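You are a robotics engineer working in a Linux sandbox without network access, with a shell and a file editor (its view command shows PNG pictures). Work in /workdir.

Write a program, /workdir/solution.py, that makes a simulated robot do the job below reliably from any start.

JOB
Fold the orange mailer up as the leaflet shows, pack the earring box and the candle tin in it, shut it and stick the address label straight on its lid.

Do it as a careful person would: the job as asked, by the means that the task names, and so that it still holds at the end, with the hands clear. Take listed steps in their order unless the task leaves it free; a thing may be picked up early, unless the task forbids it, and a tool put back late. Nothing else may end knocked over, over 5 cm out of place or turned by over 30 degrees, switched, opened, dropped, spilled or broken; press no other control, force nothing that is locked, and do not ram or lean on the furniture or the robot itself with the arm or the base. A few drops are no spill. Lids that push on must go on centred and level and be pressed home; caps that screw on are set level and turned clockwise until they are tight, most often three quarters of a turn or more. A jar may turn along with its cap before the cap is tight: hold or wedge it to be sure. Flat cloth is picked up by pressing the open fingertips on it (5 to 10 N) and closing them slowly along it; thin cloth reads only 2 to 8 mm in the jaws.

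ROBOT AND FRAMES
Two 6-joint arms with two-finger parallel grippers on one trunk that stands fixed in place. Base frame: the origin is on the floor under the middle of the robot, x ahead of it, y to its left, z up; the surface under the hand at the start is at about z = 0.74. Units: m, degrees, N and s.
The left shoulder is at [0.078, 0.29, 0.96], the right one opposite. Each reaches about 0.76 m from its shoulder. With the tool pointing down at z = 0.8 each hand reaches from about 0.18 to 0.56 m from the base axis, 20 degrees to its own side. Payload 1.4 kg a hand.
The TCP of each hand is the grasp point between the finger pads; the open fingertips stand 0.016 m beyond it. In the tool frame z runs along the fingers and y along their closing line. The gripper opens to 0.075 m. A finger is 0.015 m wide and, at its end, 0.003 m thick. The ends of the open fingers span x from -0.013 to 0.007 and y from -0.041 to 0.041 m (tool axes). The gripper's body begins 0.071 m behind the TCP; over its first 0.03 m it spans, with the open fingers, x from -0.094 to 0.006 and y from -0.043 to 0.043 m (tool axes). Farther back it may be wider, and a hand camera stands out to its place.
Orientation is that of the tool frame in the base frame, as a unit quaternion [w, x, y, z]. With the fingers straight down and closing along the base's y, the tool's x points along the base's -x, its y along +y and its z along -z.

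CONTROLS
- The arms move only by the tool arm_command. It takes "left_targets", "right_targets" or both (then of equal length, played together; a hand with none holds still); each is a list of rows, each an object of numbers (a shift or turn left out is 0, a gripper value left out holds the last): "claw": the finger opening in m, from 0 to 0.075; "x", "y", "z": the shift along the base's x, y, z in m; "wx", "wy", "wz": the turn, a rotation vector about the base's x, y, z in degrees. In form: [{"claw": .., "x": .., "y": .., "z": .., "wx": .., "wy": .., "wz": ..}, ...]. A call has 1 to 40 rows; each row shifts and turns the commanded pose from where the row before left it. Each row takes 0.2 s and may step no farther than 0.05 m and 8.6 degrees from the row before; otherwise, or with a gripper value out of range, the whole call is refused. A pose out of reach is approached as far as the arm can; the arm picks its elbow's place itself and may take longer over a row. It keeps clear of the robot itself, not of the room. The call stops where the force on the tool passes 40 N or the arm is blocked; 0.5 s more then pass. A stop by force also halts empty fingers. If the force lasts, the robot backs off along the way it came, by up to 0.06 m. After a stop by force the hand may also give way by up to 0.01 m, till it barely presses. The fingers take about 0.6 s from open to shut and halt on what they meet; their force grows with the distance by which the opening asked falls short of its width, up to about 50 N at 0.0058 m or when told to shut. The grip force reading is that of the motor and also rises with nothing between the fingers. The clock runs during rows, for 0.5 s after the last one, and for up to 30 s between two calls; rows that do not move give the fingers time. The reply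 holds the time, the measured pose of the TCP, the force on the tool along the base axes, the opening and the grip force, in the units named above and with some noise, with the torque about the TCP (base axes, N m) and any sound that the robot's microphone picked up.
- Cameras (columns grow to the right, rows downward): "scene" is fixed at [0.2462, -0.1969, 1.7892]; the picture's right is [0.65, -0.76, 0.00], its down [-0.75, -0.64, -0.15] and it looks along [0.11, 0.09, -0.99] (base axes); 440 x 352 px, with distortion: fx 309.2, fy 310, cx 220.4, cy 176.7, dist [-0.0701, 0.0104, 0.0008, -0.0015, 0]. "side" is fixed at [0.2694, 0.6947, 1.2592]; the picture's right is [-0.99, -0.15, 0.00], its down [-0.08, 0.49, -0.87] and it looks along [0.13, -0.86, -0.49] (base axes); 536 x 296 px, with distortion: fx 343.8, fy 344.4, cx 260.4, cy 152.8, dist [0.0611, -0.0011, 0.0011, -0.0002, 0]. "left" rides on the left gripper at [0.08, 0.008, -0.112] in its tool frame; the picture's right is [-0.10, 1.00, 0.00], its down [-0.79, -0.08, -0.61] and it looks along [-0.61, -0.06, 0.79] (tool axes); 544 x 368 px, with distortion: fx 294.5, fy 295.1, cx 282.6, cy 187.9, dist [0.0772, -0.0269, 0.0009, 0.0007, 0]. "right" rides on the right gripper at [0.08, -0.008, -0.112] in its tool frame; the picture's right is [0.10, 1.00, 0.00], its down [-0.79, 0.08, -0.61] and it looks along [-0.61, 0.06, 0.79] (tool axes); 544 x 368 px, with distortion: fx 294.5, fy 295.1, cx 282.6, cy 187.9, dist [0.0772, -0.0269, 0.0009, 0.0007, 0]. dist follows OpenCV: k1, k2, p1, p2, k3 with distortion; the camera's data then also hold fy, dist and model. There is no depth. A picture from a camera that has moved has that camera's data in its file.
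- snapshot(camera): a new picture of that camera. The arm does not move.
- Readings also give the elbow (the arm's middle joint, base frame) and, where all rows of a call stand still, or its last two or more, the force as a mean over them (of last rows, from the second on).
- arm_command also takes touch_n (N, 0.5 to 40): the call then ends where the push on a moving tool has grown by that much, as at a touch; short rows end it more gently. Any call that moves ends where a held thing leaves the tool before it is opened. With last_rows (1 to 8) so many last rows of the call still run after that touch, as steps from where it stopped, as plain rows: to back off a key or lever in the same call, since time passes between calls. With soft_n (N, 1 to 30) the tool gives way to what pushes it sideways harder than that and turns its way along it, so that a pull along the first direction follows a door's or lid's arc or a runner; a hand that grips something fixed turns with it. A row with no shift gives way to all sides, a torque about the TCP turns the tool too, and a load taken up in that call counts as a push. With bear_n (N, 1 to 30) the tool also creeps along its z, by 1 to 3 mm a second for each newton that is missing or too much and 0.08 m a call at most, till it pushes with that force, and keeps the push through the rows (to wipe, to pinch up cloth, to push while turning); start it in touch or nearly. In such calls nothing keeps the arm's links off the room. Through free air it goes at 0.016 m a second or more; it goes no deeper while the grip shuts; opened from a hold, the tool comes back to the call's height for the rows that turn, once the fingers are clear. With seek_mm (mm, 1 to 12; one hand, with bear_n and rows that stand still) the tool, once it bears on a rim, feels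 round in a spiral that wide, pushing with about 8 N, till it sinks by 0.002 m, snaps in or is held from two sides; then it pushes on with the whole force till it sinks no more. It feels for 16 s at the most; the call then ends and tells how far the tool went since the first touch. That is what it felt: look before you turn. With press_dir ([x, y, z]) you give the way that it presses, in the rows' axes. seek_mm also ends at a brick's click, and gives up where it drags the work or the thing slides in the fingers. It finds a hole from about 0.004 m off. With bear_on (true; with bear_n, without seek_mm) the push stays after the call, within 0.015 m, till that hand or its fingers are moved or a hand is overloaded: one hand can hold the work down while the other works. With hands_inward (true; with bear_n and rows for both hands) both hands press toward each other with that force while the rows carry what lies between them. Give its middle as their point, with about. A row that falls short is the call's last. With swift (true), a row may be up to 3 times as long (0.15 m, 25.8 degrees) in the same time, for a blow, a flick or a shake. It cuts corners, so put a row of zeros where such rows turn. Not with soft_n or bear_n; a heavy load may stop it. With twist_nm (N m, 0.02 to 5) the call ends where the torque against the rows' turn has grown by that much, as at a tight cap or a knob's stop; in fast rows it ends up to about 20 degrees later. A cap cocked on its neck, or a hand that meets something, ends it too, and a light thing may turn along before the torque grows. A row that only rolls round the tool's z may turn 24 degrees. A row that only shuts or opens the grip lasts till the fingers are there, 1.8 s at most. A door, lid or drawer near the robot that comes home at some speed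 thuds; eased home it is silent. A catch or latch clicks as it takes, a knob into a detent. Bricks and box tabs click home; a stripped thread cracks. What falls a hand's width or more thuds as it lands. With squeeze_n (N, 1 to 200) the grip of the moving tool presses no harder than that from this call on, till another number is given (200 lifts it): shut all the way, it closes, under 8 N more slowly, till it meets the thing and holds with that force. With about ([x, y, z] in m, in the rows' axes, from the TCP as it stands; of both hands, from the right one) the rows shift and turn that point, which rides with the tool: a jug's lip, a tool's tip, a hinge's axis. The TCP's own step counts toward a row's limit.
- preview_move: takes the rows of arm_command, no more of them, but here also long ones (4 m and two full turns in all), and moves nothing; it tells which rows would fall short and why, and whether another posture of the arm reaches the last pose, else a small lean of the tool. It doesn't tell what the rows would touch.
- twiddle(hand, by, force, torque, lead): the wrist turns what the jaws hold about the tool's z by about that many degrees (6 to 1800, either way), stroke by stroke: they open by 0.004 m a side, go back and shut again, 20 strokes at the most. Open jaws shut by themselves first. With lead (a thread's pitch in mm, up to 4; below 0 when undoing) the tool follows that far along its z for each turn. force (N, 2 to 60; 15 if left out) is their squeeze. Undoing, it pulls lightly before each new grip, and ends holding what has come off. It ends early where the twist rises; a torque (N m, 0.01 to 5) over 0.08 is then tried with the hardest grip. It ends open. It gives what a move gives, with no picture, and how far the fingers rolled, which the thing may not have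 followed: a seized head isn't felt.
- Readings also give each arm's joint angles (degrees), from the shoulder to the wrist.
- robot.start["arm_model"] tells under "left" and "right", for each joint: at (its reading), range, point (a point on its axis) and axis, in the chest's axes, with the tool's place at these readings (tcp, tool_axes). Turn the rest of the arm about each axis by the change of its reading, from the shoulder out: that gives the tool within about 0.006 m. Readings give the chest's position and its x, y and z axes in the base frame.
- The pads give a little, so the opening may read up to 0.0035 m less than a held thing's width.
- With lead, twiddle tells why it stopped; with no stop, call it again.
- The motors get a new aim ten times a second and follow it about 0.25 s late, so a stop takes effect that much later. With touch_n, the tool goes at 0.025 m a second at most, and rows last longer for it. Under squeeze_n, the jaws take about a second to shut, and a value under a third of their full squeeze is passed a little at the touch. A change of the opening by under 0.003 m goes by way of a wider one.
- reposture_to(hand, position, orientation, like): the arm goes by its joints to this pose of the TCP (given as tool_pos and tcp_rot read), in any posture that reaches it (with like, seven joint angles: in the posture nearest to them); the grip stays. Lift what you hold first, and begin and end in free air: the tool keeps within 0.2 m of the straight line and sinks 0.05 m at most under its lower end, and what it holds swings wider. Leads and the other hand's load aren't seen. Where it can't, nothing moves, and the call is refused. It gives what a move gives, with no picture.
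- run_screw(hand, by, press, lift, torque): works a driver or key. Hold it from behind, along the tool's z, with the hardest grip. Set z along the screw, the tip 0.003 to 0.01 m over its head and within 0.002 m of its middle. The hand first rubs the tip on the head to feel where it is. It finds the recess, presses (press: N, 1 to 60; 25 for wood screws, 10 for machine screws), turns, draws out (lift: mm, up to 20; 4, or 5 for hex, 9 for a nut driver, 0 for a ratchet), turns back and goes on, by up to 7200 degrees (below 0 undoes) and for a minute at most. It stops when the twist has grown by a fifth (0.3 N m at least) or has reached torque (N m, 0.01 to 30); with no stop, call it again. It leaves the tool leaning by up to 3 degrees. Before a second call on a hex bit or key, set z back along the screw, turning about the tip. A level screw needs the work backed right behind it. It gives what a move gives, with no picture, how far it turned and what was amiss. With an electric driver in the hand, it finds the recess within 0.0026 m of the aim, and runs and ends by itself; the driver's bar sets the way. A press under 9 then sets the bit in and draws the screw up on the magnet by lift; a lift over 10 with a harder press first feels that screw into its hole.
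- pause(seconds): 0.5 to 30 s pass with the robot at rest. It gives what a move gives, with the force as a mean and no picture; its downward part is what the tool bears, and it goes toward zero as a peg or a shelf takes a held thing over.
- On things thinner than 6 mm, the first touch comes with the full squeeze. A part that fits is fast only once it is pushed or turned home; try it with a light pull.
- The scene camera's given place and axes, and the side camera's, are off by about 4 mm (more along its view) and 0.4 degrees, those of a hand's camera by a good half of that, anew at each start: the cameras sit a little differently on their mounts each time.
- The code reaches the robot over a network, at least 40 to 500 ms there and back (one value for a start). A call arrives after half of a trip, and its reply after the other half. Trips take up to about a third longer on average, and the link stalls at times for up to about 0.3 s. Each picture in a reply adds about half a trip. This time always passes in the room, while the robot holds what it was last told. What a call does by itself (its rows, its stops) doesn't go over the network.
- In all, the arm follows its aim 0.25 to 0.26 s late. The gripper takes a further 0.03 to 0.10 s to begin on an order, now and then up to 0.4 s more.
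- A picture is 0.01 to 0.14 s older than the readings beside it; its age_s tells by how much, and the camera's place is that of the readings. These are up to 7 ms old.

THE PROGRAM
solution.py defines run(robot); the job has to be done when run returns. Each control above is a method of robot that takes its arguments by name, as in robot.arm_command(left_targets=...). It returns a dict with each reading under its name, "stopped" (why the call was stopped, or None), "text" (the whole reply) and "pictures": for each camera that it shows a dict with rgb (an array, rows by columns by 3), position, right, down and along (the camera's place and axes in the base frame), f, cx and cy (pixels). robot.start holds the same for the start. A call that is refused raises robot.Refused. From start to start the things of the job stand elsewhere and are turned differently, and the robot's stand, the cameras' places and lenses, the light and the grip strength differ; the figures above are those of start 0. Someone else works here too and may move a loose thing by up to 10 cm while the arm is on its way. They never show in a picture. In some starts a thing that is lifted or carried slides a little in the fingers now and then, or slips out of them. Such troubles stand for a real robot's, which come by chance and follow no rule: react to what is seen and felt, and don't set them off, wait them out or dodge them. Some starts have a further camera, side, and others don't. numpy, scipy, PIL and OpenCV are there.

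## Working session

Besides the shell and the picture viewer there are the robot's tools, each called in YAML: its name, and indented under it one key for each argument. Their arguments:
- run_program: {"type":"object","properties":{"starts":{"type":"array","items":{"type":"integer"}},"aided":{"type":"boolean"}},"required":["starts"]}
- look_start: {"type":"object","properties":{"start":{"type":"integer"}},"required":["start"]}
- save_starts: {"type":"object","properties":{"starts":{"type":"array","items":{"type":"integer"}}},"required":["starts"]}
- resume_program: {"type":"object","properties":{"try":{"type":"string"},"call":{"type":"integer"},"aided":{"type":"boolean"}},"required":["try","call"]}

Start 0 reads:
t: 0.0
left_tool_pos: [0.3026, 0.1454, 0.9821]
left_tcp_rot: [0.005, 0.001, 1.0, 0.0]
left_wrist_force: [-0.4, -0.3, 1.0]
left_wrist_torque: [0.0, -0.02, 0.02]
left_opening: 0.0749
left_gripper_force: 0.1
left_joint angles: [28.5, 11.2, 0.0, 91.7, 76.5, 90.3, 28.4]
left_elbow: [0.1244, 0.2672, 1.2174]
right_tool_pos: [0.3571, -0.1674, 0.9554]
right_tcp_rot: [-0.001, -0.001, 1.0, 0.004]
right_wrist_force: [-0.5, -0.6, 0.0]
right_wrist_torque: [-0.02, -0.02, 0.01]
right_opening: 0.0748
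right_gripper_force: 0.0
right_joint angles: [21.0, 20.7, 0.0, 85.6, 73.5, 89.5, 20.9]
right_elbow: [0.1668, -0.2583, 1.2063]
chest position: [-0.0, 0.0001, 0.96]
chest axes: [[1.0, -0.0002, 0.0], [0.0002, 1.0, 0.0], [0.0, 0.0, 1.0]]
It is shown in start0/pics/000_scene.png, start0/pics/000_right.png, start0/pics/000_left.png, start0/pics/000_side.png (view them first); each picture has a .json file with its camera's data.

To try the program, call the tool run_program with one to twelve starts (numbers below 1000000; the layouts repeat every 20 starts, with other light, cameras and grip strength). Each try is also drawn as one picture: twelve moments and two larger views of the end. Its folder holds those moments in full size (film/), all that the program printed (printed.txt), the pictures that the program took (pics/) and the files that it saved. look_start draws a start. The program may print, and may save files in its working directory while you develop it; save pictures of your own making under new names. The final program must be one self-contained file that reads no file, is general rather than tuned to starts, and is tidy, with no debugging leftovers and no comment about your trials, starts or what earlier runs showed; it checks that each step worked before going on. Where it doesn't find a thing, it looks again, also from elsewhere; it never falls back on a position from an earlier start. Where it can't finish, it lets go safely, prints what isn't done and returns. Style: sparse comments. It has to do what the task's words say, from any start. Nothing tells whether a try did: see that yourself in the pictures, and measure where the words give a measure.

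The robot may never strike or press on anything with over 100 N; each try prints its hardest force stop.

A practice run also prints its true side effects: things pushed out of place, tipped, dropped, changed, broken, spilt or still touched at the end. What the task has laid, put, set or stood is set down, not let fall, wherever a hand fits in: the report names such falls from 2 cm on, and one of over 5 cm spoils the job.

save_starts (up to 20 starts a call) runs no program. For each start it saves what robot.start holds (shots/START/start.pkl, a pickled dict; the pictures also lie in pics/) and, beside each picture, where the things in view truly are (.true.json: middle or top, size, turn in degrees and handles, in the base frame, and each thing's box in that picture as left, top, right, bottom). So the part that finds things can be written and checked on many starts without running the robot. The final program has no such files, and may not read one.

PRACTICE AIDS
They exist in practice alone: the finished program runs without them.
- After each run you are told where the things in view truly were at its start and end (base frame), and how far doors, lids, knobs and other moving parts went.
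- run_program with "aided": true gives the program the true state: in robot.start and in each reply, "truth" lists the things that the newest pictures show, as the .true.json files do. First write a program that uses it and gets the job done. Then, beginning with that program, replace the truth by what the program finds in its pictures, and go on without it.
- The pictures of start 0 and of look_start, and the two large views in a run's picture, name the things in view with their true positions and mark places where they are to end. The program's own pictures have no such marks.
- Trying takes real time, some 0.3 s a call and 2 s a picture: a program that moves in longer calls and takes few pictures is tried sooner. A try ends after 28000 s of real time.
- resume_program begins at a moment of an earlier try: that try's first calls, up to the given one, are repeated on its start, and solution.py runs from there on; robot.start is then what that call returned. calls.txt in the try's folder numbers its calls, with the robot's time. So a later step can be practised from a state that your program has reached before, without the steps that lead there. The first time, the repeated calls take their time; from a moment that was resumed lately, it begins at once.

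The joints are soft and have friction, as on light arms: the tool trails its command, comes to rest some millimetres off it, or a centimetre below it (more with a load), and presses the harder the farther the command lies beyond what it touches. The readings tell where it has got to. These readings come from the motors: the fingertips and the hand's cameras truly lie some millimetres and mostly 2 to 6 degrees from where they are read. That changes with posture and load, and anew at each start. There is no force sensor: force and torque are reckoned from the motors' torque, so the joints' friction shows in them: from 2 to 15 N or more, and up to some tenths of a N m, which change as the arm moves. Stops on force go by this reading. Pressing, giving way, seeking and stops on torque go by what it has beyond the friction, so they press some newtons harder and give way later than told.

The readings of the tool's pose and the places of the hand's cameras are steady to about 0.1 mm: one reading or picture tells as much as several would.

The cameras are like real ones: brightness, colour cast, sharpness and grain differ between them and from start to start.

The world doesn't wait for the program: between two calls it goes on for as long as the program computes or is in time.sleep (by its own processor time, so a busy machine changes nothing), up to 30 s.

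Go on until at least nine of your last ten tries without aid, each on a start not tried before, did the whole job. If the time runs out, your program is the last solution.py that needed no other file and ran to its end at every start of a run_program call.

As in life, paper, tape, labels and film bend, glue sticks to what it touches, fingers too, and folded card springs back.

```bash
cd /workdir; ls -laR . | head -100; nproc; free -g; python3 -c "import numpy, scipy, cv2, PIL; print(numpy.__version__, scipy.__version__, cv2.__version__, PIL.__version__)"; python3 --version
```

```text
.:
total 16
drwxr-xr-x  4 agent agent 4096 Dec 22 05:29 .
drwxr-xr-x 22 root  root  4096 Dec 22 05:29 ..
drwxr-xr-x  2 agent agent 4096 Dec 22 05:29 pics
drwxr-xr-x  3 agent agent 4096 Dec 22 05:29 start0

./pics:
total 8
drwxr-xr-x 2 agent agent 4096 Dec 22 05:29 .
drwxr-xr-x 4 agent agent 4096 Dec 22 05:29 ..

./start0:
total 12
drwxr-xr-x 3 agent agent 4096 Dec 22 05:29 .
drwxr-xr-x 4 agent agent 4096 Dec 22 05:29 ..
drwxr-xr-x 2 agent agent 4096 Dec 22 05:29 pics

./start0/pics:
total 1004
drwxr-xr-x 2 agent agent   4096 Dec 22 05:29 .
drwxr-xr-x 3 agent agent   4096 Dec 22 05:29 ..
-rw-r--r-- 1 agent agent    278 Jan  1  1970 000_left.json
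-rw-r--r-- 1 agent agent 275010 Jan  1  1970 000_left.png
-rw-r--r-- 1 agent agent    276 Jan  1  1970 000_right.json
-rw-r--r-- 1 agent agent 265125 Jan  1  1970 000_right.png
-rw-r--r-- 1 agent agent    278 Jan  1  1970 000_scene.json
-rw-r--r-- 1 agent agent 235168 Jan  1  1970 000_scene.png
-rw-r--r-- 1 agent agent    276 Jan  1  1970 000_side.json
-rw-r--r-- 1 agent agent 220510 Jan  1  1970 000_side.png
2
               total        used        free      shared  buff/cache   available
Mem:               3           0           3           0           0           3
Swap:              0           0           0
2.3.5 1.16.1 4.12.0 12.3.0
Python 3.13.15
```

View /workdir/start0/pics/000_scene.png

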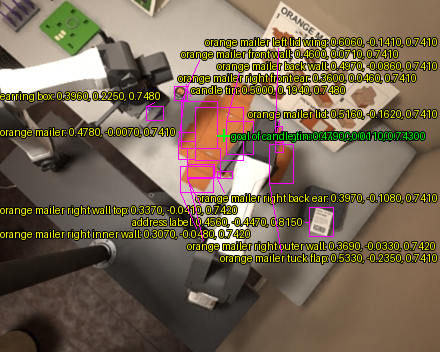

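View /workdir/start0/pics/000_right.png

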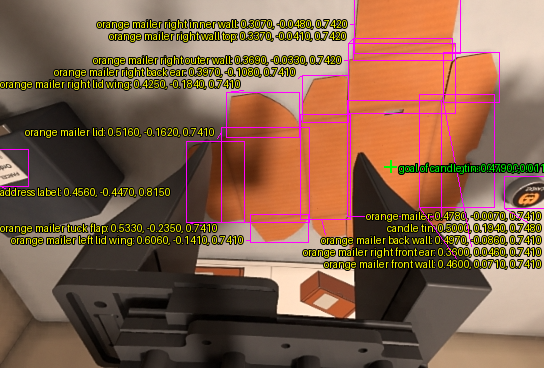

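View /workdir/start0/pics/000_left.png

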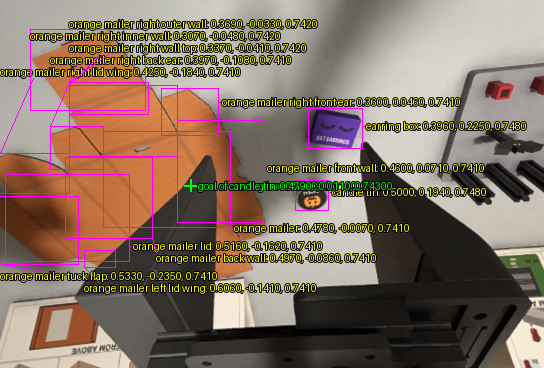

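View /workdir/start0/pics/000_side.png

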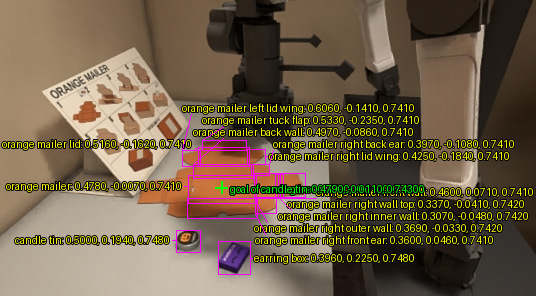

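save_starts:
  starts: [0,1,2,3,4,5,6,7,8,9,10,11,12,13,14,15,16,17,18,19]

```text
shots/0: start.pkl, pics/000_scene.true.json, pics/000_right.true.json, pics/000_left.true.json, pics/000_side.true.json
shots/1: start.pkl, pics/000_scene.true.json, pics/000_right.true.json, pics/000_left.true.json, pics/000_side.true.json
shots/2: start.pkl, pics/000_scene.true.json, pics/000_right.true.json, pics/000_left.true.json, pics/000_side.true.json
shots/3: start.pkl, pics/000_scene.true.json, pics/000_right.true.json, pics/000_left.true.json, pics/000_side.true.json
shots/4: start.pkl, pics/000_scene.true.json, pics/000_right.true.json, pics/000_left.true.json, pics/000_side.true.json
shots/5: start.pkl, pics/000_scene.true.json, pics/000_right.true.json, pics/000_left.true.json, pics/000_side.true.json
shots/6: start.pkl, pics/000_scene.true.json, pics/000_right.true.json, pics/000_left.true.json, pics/000_side.true.json
shots/7: start.pkl, pics/000_scene.true.json, pics/000_right.true.json, pics/000_left.true.json, pics/000_side.true.json
shots/8: start.pkl, pics/000_scene.true.json, pics/000_right.true.json, pics/000_left.true.json, pics/000_side.true.json
shots/9: start.pkl, pics/000_scene.true.json, pics/000_right.true.json, pics/000_left.true.json, pics/000_side.true.json
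shots/10: start.pkl, pics/000_scene.true.json, pics/000_right.true.json, pics/000_left.true.json, pics/000_side.true.json
shots/11: start.pkl, pics/000_scene.true.json, pics/000_right.true.json, pics/000_left.true.json, pics/000_side.true.json
shots/12: start.pkl, pics/000_scene.true.json, pics/000_right.true.json, pics/000_left.true.json, pics/000_side.true.json
shots/13: start.pkl, pics/000_scene.true.json, pics/000_right.true.json, pics/000_left.true.json, pics/000_side.true.json
shots/14: start.pkl, pics/000_scene.true.json, pics/000_right.true.json, pics/000_left.true.json, pics/000_side.true.json
shots/15: start.pkl, pics/000_scene.true.json, pics/000_right.true.json, pics/000_left.true.json, pics/000_side.true.json
shots/16: start.pkl, pics/000_scene.true.json, pics/000_right.true.json, pics/000_left.true.json, pics/000_side.true.json
shots/17: start.pkl, pics/000_scene.true.json, pics/000_right.true.json, pics/000_left.true.json, pics/000_side.true.json
shots/18: start.pkl, pics/000_scene.true.json, pics/000_right.true.json, pics/000_left.true.json, pics/000_side.true.json
shots/19: start.pkl, pics/000_scene.true.json, pics/000_right.true.json, pics/000_left.true.json, pics/000_side.true.json
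```

```bash
cd /workdir; cat start0/pics/*.json; ls -R shots | head -50
```

```text
{"position": [0.2222, 0.1538, 1.0931], "right": [0.0989, 0.9951, -0.0004], "down": [0.7806, -0.0774, 0.6202], "along": [0.6171, -0.0617, -0.7844], "f": 294.5, "cx": 282.6, "cy": 187.9, "fy": 295.1, "dist": [0.0772, -0.0269, 0.0009, 0.0007, 0], "model": "radial", "age_s": 0.048}{"position": [0.2781, -0.1764, 1.0669], "right": [-0.1001, 0.9949, 0.008], "down": [0.7878, 0.0744, 0.6115], "along": [0.6078, 0.0675, -0.7912], "f": 294.5, "cx": 282.6, "cy": 187.9, "fy": 295.1, "dist": [0.0772, -0.0269, 0.0009, 0.0007, 0], "model": "radial", "age_s": 0.041}{"position": [0.2462, -0.1969, 1.7892], "right": [0.6516, -0.7586, 0.0], "down": [-0.7506, -0.6446, -0.1453], "along": [0.1102, 0.0946, -0.9894], "f": 309.2, "cx": 220.4, "cy": 176.7, "fy": 310.0, "dist": [-0.0701, 0.0104, 0.0008, -0.0015, 0], "model": "radial", "age_s": 0.033}{"position": [0.2694, 0.6947, 1.2592], "right": [-0.9881, -0.1536, 0.0], "down": [-0.0757, 0.4872, -0.87], "along": [0.1336, -0.8597, -0.4931], "f": 343.8, "cx": 260.4, "cy": 152.8, "fy": 344.4, "dist": [0.0611, -0.0011, 0.0011, -0.0002, 0], "model": "radial", "age_s": 0.033}shots:
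0
1
10
11
12
13
14
15
16
17
18
19
2
3
4
5
6
7
8
9

shots/0:
pics
start.pkl

shots/0/pics:
000_left.json
000_left.png
000_left.true.json
000_right.json
000_right.png
000_right.true.json
000_scene.json
000_scene.png
000_scene.true.json
000_side.json
000_side.png
000_side.true.json

shots/1:
pics
start.pkl

shots/1/pics:
000_left.json
000_left.png
000_left.true.json
000_right.json
000_right.png
```

```bash
cd /workdir; cat shots/0/pics/000_scene.true.json; echo; cat shots/0/pics/000_left.true.json; echo; python3 -c "
import pickle
d=pickle.load(open('shots/0/start.pkl','rb'))
for k,v in d.items():
    if k=='pictures':
        for c,p in v.items():
            print(c,{kk:(vv if kk!='rgb' else vv.shape) for kk,vv in p.items()})
    else: print(k,v)
"
```

```text
{"time_s": 0.0, "things": [{"name": "orange mailer", "centre": [0.478, -0.007, 0.741], "size": [0.166, 0.103, 0.003], "yaw": -167.0, "tilt": 0, "foot_top_z": [0.74, 0.743], "box": [195, 107, 243, 160]}, {"name": "earring box", "centre": [0.396, 0.225, 0.748], "size": [0.056, 0.04, 0.017], "yaw": 75.0, "tilt": 0, "foot_top_z": [0.74, 0.757], "box": [146, 106, 163, 120]}, {"name": "orange mailer inside", "top": [0.479, -0.011, 0.743], "size": [0.122, 0.076], "yaw": -167.0}, {"name": "candle tin", "centre": [0.5, 0.194, 0.748], "size": [0.047, 0.047, 0.017], "yaw": -84.0, "tilt": 0, "foot_top_z": [0.74, 0.757], "box": [174, 86, 187, 100]}, {"name": "address label", "centre": [0.456, -0.447, 0.815], "size": [0.056, 0.076, 0.0], "yaw": -67.0, "tilt": 0, "foot_top_z": [0.815, 0.816], "box": [309, 207, 333, 236]}, {"name": "orange mailer right lid wing", "centre": [0.425, -0.184, 0.741], "handles": [[0.408, -0.199, 0.741]], "moves": "turns", "axis": [-0.23, 0.97, 0.0], "pivot": [0.445, -0.177, 0.741], "now": 0.0, "shut_open":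 [90.0, 0.0]}, {"name": "orange mailer right back ear", "centre": [0.397, -0.108, 0.741], "handles": [[0.38, -0.108, 0.741]], "moves": "turns", "axis": [-0.23, 0.97, 0.0], "pivot": [0.42, -0.105, 0.741], "now": 0.0, "shut_open": [90.0, 0.0], "box": [217, 171, 232, 178]}, {"name": "orange mailer right wall top", "centre": [0.337, -0.041, 0.742], "moves": "turns", "axis": [-0.23, 0.97, 0.0], "pivot": [0.341, -0.04, 0.742], "now": 0.0, "shut_open": [90.0, 0.0], "box": [187, 164, 214, 178]}, {"name": "orange mailer right inner wall", "centre": [0.307, -0.048, 0.742], "handles": [[0.287, -0.053, 0.742]], "moves": "turns", "axis": [-0.23, 0.97, 0.0], "pivot": [0.334, -0.042, 0.742], "now": 0.0, "shut_open": [90.0, 0.0], "box": [180, 166, 213, 192]}, {"name": "orange mailer right outer wall", "centre": [0.369, -0.033, 0.742], "moves": "turns", "axis": [-0.23, 0.97, 0.0], "pivot": [0.397, -0.027, 0.741], "now": 0.0, "shut_open": [90.0, 0.0], "box": [187, 148, 220, 177]}, {"name": "orange mailer lid", "centre": [0.516, -0.162, 0.741], "moves": "turns", "axis": [-0.97, -0.23, 0.0], "pivot": [0.504, -0.114, 0.741], "now": -0.0, "shut_open": [90.0, 0.0], "box": [275, 139, 283, 152]}, {"name": "orange mailer right front ear", "centre": [0.36, 0.046, 0.741], "handles": [[0.345, 0.038, 0.741]], "moves": "turns", "axis": [-0.23, 0.97, 0.0], "pivot": [0.382, 0.053, 0.741], "now": -0.0, "shut_open": [90.0, 0.0], "box": [178, 141, 195, 159]}, {"name": "orange mailer back wall", "centre": [0.497, -0.086, 0.741], "moves": "turns", "axis": [-0.97, -0.23, 0.0], "pivot": [0.49, -0.057, 0.741], "now": -0.0, "shut_open": [90.0, 0.0], "box": [226, 121, 253, 154]}, {"name": "orange mailer tuck flap", "centre": [0.533, -0.235, 0.741], "handles": [[0.537, -0.252, 0.741]], "moves": "turns", "axis": [-0.97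, -0.23, 0.0], "pivot": [0.527, -0.21, 0.741], "now": 0.0, "shut_open": [90.0, 0.0], "box": [269, 144, 293, 183]}, {"name": "orange mailer front wall", "centre": [0.46, 0.071, 0.741], "moves": "turns", "axis": [0.97, 0.23, 0.0], "pivot": [0.466, 0.043, 0.741], "now": 0.0, "shut_open": [90.0, 0.0], "box": [181, 101, 217, 148]}, {"name": "orange mailer left lid wing", "centre": [0.606, -0.141, 0.741], "handles": [[0.628, -0.146, 0.741]], "moves": "turns", "axis": [0.23, -0.97, 0.0], "pivot": [0.585, -0.144, 0.741], "now": 0.0, "shut_open": [90.0, 0.0], "box": [275, 126, 282, 142]}]}
{"time_s": 0.0, "things": [{"name": "orange mailer", "centre": [0.478, -0.007, 0.741], "size": [0.166, 0.103, 0.003], "yaw": -167.0, "tilt": 0, "foot_top_z": [0.74, 0.743], "box": [103, 131, 230, 227]}, {"name": "earring box", "centre": [0.396, 0.225, 0.748], "size": [0.056, 0.04, 0.017], "yaw": 75.0, "tilt": 0, "foot_top_z": [0.74, 0.757], "box": [308, 108, 362, 148]}, {"name": "orange mailer inside", "top": [0.479, -0.011, 0.743], "size": [0.122, 0.076], "yaw": -167.0}, {"name": "candle tin", "centre": [0.5, 0.194, 0.748], "size": [0.047, 0.047, 0.017], "yaw": -84.0, "tilt": 0, "foot_top_z": [0.74, 0.757], "box": [295, 180, 328, 210]}, {"name": "address label", "centre": [0.456, -0.447, 0.815], "size": [0.056, 0.076, 0.0], "yaw": -67.0, "tilt": 0, "foot_top_z": [0.815, 0.816]}, {"name": "orange mailer right lid wing", "centre": [0.425, -0.184, 0.741], "handles": [[0.408, -0.199, 0.741]], "moves": "turns", "axis": [-0.23, 0.97, 0.0], "pivot": [0.445, -0.177, 0.741], "now": 0.0, "shut_open": [90.0, 0.0], "box": [-2, 153, 69, 193]}, {"name": "orange mailer right back ear", "centre": [0.397, -0.108, 0.741], "handles": [[0.38, -0.108, 0.741]], "moves": "turns", "axis": [-0.23, 0.97, 0.0], "pivot":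 [0.42, -0.105, 0.741], "now": 0.0, "shut_open": [90.0, 0.0], "box": [50, 126, 103, 169]}, {"name": "orange mailer right wall top", "centre": [0.337, -0.041, 0.742], "moves": "turns", "axis": [-0.23, 0.97, 0.0], "pivot": [0.341, -0.04, 0.742], "now": 0.0, "shut_open": [90.0, 0.0], "box": [69, 82, 148, 114]}, {"name": "orange mailer right inner wall", "centre": [0.307, -0.048, 0.742], "handles": [[0.287, -0.053, 0.742]], "moves": "turns", "axis": [-0.23, 0.97, 0.0], "pivot": [0.334, -0.042, 0.742], "now": 0.0, "shut_open": [90.0, 0.0], "box": [30, 29, 145, 110]}, {"name": "orange mailer right outer wall", "centre": [0.369, -0.033, 0.742], "moves": "turns", "axis": [-0.23, 0.97, 0.0], "pivot": [0.397, -0.027, 0.741], "now": 0.0, "shut_open": [90.0, 0.0], "box": [69, 85, 177, 156]}, {"name": "orange mailer lid", "centre": [0.516, -0.162, 0.741], "moves": "turns", "axis": [-0.97, -0.23, 0.0], "pivot": [0.504, -0.114, 0.741], "now": -0.0, "shut_open": [90.0, 0.0], "box": [5, 174, 129, 261]}, {"name": "orange mailer right front ear", "centre": [0.36, 0.046, 0.741], "handles": [[0.345, 0.038, 0.741]], "moves": "turns", "axis": [-0.23, 0.97, 0.0], "pivot": [0.382, 0.053, 0.741], "now": -0.0, "shut_open": [90.0, 0.0], "box": [161, 88, 218, 135]}, {"name": "orange mailer back wall", "centre": [0.497, -0.086, 0.741], "moves": "turns", "axis": [-0.97, -0.23, 0.0], "pivot": [0.49, -0.057, 0.741], "now": -0.0, "shut_open": [90.0, 0.0], "box": [65, 157, 152, 238]}, {"name": "orange mailer tuck flap", "centre": [0.533, -0.235, 0.741], "handles": [[0.537, -0.252, 0.741]], "moves": "turns", "axis": [-0.97, -0.23, 0.0], "pivot": [0.527, -0.21, 0.741], "now": 0.0, "shut_open": [90.0, 0.0], "box": [-2, 196, 78, 264]}, {"name": "orange mailer front wall", "centre": [0.46, 0.071, 0.741], "moves":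 "turns", "axis": [0.97, 0.23, 0.0], "pivot": [0.466, 0.043, 0.741], "now": 0.0, "shut_open": [90.0, 0.0], "box": [177, 120, 263, 222]}, {"name": "orange mailer left lid wing", "centre": [0.606, -0.141, 0.741], "handles": [[0.628, -0.146, 0.741]], "moves": "turns", "axis": [0.23, -0.97, 0.0], "pivot": [0.585, -0.144, 0.741], "now": 0.0, "shut_open": [90.0, 0.0], "box": [84, 250, 115, 267]}]}
stopped None
text t: 0.0
left_tool_pos: [0.3026, 0.1454, 0.9821]
left_tcp_rot: [0.005, 0.001, 1.0, 0.0]
left_wrist_force: [-0.4, -0.3, 1.0]
left_wrist_torque: [0.0, -0.02, 0.02]
left_opening: 0.0749
left_gripper_force: 0.1
left_joint angles: [28.5, 11.2, 0.0, 91.7, 76.5, 90.3, 28.4]
left_elbow: [0.1244, 0.2672, 1.2174]
right_tool_pos: [0.3571, -0.1674, 0.9554]
right_tcp_rot: [-0.001, -0.001, 1.0, 0.004]
right_wrist_force: [-0.5, -0.6, 0.0]
right_wrist_torque: [-0.02, -0.02, 0.01]
right_opening: 0.0748
right_gripper_force: 0.0
right_joint angles: [21.0, 20.7, 0.0, 85.6, 73.5, 89.5, 20.9]
right_elbow: [0.1668, -0.2583, 1.2063]
chest position: [-0.0, 0.0001, 0.96]
chest axes: [[1.0, -0.0002, 0.0], [0.0002, 1.0, 0.0], [0.0, 0.0, 1.0]]
t 0.0
left_tool_pos [0.3026, 0.1454, 0.9821]
left_tcp_rot [0.005, 0.001, 1.0, 0.0]
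left_wrist_force [-0.4, -0.3, 1.0]
left_wrist_torque [0.0, -0.02, 0.02]
left_opening 0.0749
left_gripper_force 0.1
left_joint angles [28.5, 11.2, 0.0, 91.7, 76.5, 90.3, 28.4]
left_elbow [0.1244, 0.2672, 1.2174]
right_tool_pos [0.3571, -0.1674, 0.9554]
right_tcp_rot [-0.001, -0.001, 1.0, 0.004]
right_wrist_force [-0.5, -0.6, 0.0]
right_wrist_torque [-0.02, -0.02, 0.01]
right_opening 0.0748
right_gripper_force 0.0
right_joint angles [21.0, 20.7, 0.0, 85.6, 73.5, 89.5, 20.9]
right_elbow [0.1668, -0.2583, 1.2063]
chest position [-0.0, 0.0001, 0.96]
chest axes [[1.0, -0.0002, 0.0], [0.0002, 1.0, 0.0], [0.0, 0.0, 1.0]]
scene {'position': array([ 0.2462, -0.1969,  1.7892]), 'right': array([ 0.6516, -0.7586,  0.    ]), 'down': array([-0.7506, -0.6446, -0.1453]), 'along': array([ 0.1102,  0.0946, -0.9894]), 'f': 309.2, 'cx': 220.4, 'cy': 176.7, 'fy': 310.0, 'dist': array([-0.0701,  0.0104,  0.0008, -0.0015,  0.    ]), 'model': 'radial', 'age_s': 0.033, 'rgb': (352, 440, 3)}
right {'position': array([ 0.2781, -0.1764,  1.0669]), 'right': array([-0.1001,  0.9949,  0.008 ]), 'down': array([0.7878, 0.0744, 0.6115]), 'along': array([ 0.6078,  0.0675, -0.7912]), 'f': 294.5, 'cx': 282.6, 'cy': 187.9, 'fy': 295.1, 'dist': array([ 0.0772, -0.0269,  0.0009,  0.0007,  0.    ]), 'model': 'radial', 'age_s': 0.041, 'rgb': (368, 544, 3)}
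left {'position': array([0.2222, 0.1538, 1.0931]), 'right': array([ 9.890e-02,  9.951e-01, -4.000e-04]), 'down': array([ 0.7806, -0.0774,  0.6202]), 'along': array([ 0.6171, -0.0617, -0.7844]), 'f': 294.5, 'cx': 282.6, 'cy': 187.9, 'fy': 295.1, 'dist': array([ 0.0772, -0.0269,  0.0009,  0.0007,  0.    ]), 'model': 'radial', 'age_s': 0.048, 'rgb': (368, 544, 3)}
side {'position': array([0.2694, 0.6947, 1.2592]), 'right': array([-0.9881, -0.1536,  0.    ]), 'down': array([-0.0757,  0.4872, -0.87  ]), 'along': array([ 0.1336, -0.8597, -0.4931]), 'f': 343.8, 'cx': 260.4, 'cy': 152.8, 'fy': 344.4, 'dist': array([ 0.0611, -0.0011,  0.0011, -0.0002,  0.    ]), 'model': 'radial', 'age_s': 0.033, 'rgb': (296, 536, 3)}
arm_model {'left': {'at': [28.5, 11.17, 0.0, 91.73, 76.55, 90.28, 28.4], 'range': [[-148.0, 173.0], [-88.0, 118.0], [0.0, 0.0], [2.0, 175.0], [-88.0, 88.0], [2.0, 178.0], [-118.0, 118.0]], 'point': [[0.06, 0.3, -0.0409], [0.0776, 0.2904, 0.0], [0.0776, 0.2904, 0.0], [0.1225, 0.266, 0.259], [0.3442, 0.1457, 0.2628], [0.3795, 0.1265, 0.1892], [0.3452, 0.1454, 0.1535]], 'axis': [[0.0, 0.0, -1.0], [0.4771, 0.8788, 0.0], [0.0, 0.0, 0.0], [0.4771, 0.8788, 0.0], [0.4771, 0.8788, 0.0], [0.8788, -0.4771, 0.0097], [-0.0108, 0.0004, 0.9999]], 'slides': [False, False, False, False, False, False, False], 'tcp': [0.3026, 0.1454, 0.022], 'tool_axes': [[-0.9999, 0.0017, -0.0108], [0.0017, 1.0, -0.0004], [0.0108, -0.0004, -0.9999]]}, 'right': {'at': [21.03, 20.75, 0.0, 85.57, 73.55, 89.5, 20.9], 'range': [[-148.0, 173.0], [-88.0, 118.0], [0.0, 0.0], [2.0, 175.0], [-88.0, 88.0], [2.0, 178.0], [-118.0, 118.0]], 'point': [[0.06, -0.3, -0.0409], [0.0787, -0.2928, 0.0], [0.0787, -0.2928, 0.0], [0.166, -0.2592, 0.2469], [0.4012, -0.1688, 0.2356], [0.4382, -0.1546, 0.1617], [0.4013, -0.1685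, 0.1263]], 'axis': [[0.0, 0.0, 1.0], [-0.3588, 0.9334, 0.0], [0.0, 0.0, 0.0], [-0.3588, 0.9334, 0.0], [-0.3588, 0.9334, 0.0], [-0.9334, -0.3588, -0.0023], [-0.001, 0.0089, -1.0]], 'slides': [False, False, False, False, False, False, False], 'tcp': [0.3572, -0.1674, -0.0046], 'tool_axes': [[-1.0, -0.0022, 0.001], [-0.0022, 1.0, 0.0089], [-0.001, 0.0089, -1.0]]}}
```

```bash
cd /workdir; mkdir -p v; python3 -c "
from PIL import Image
ims=[Image.open(f'shots/0/pics/000_{c}.png') for c in ['scene','side','left','right']]
for c,im in zip(['scene','side','left','right'],ims):
    im.resize((im.width*3,im.height*3),Image.LANCZOS).save(f'v/s0_{c}.png')
"
```

```text
(no output)
```

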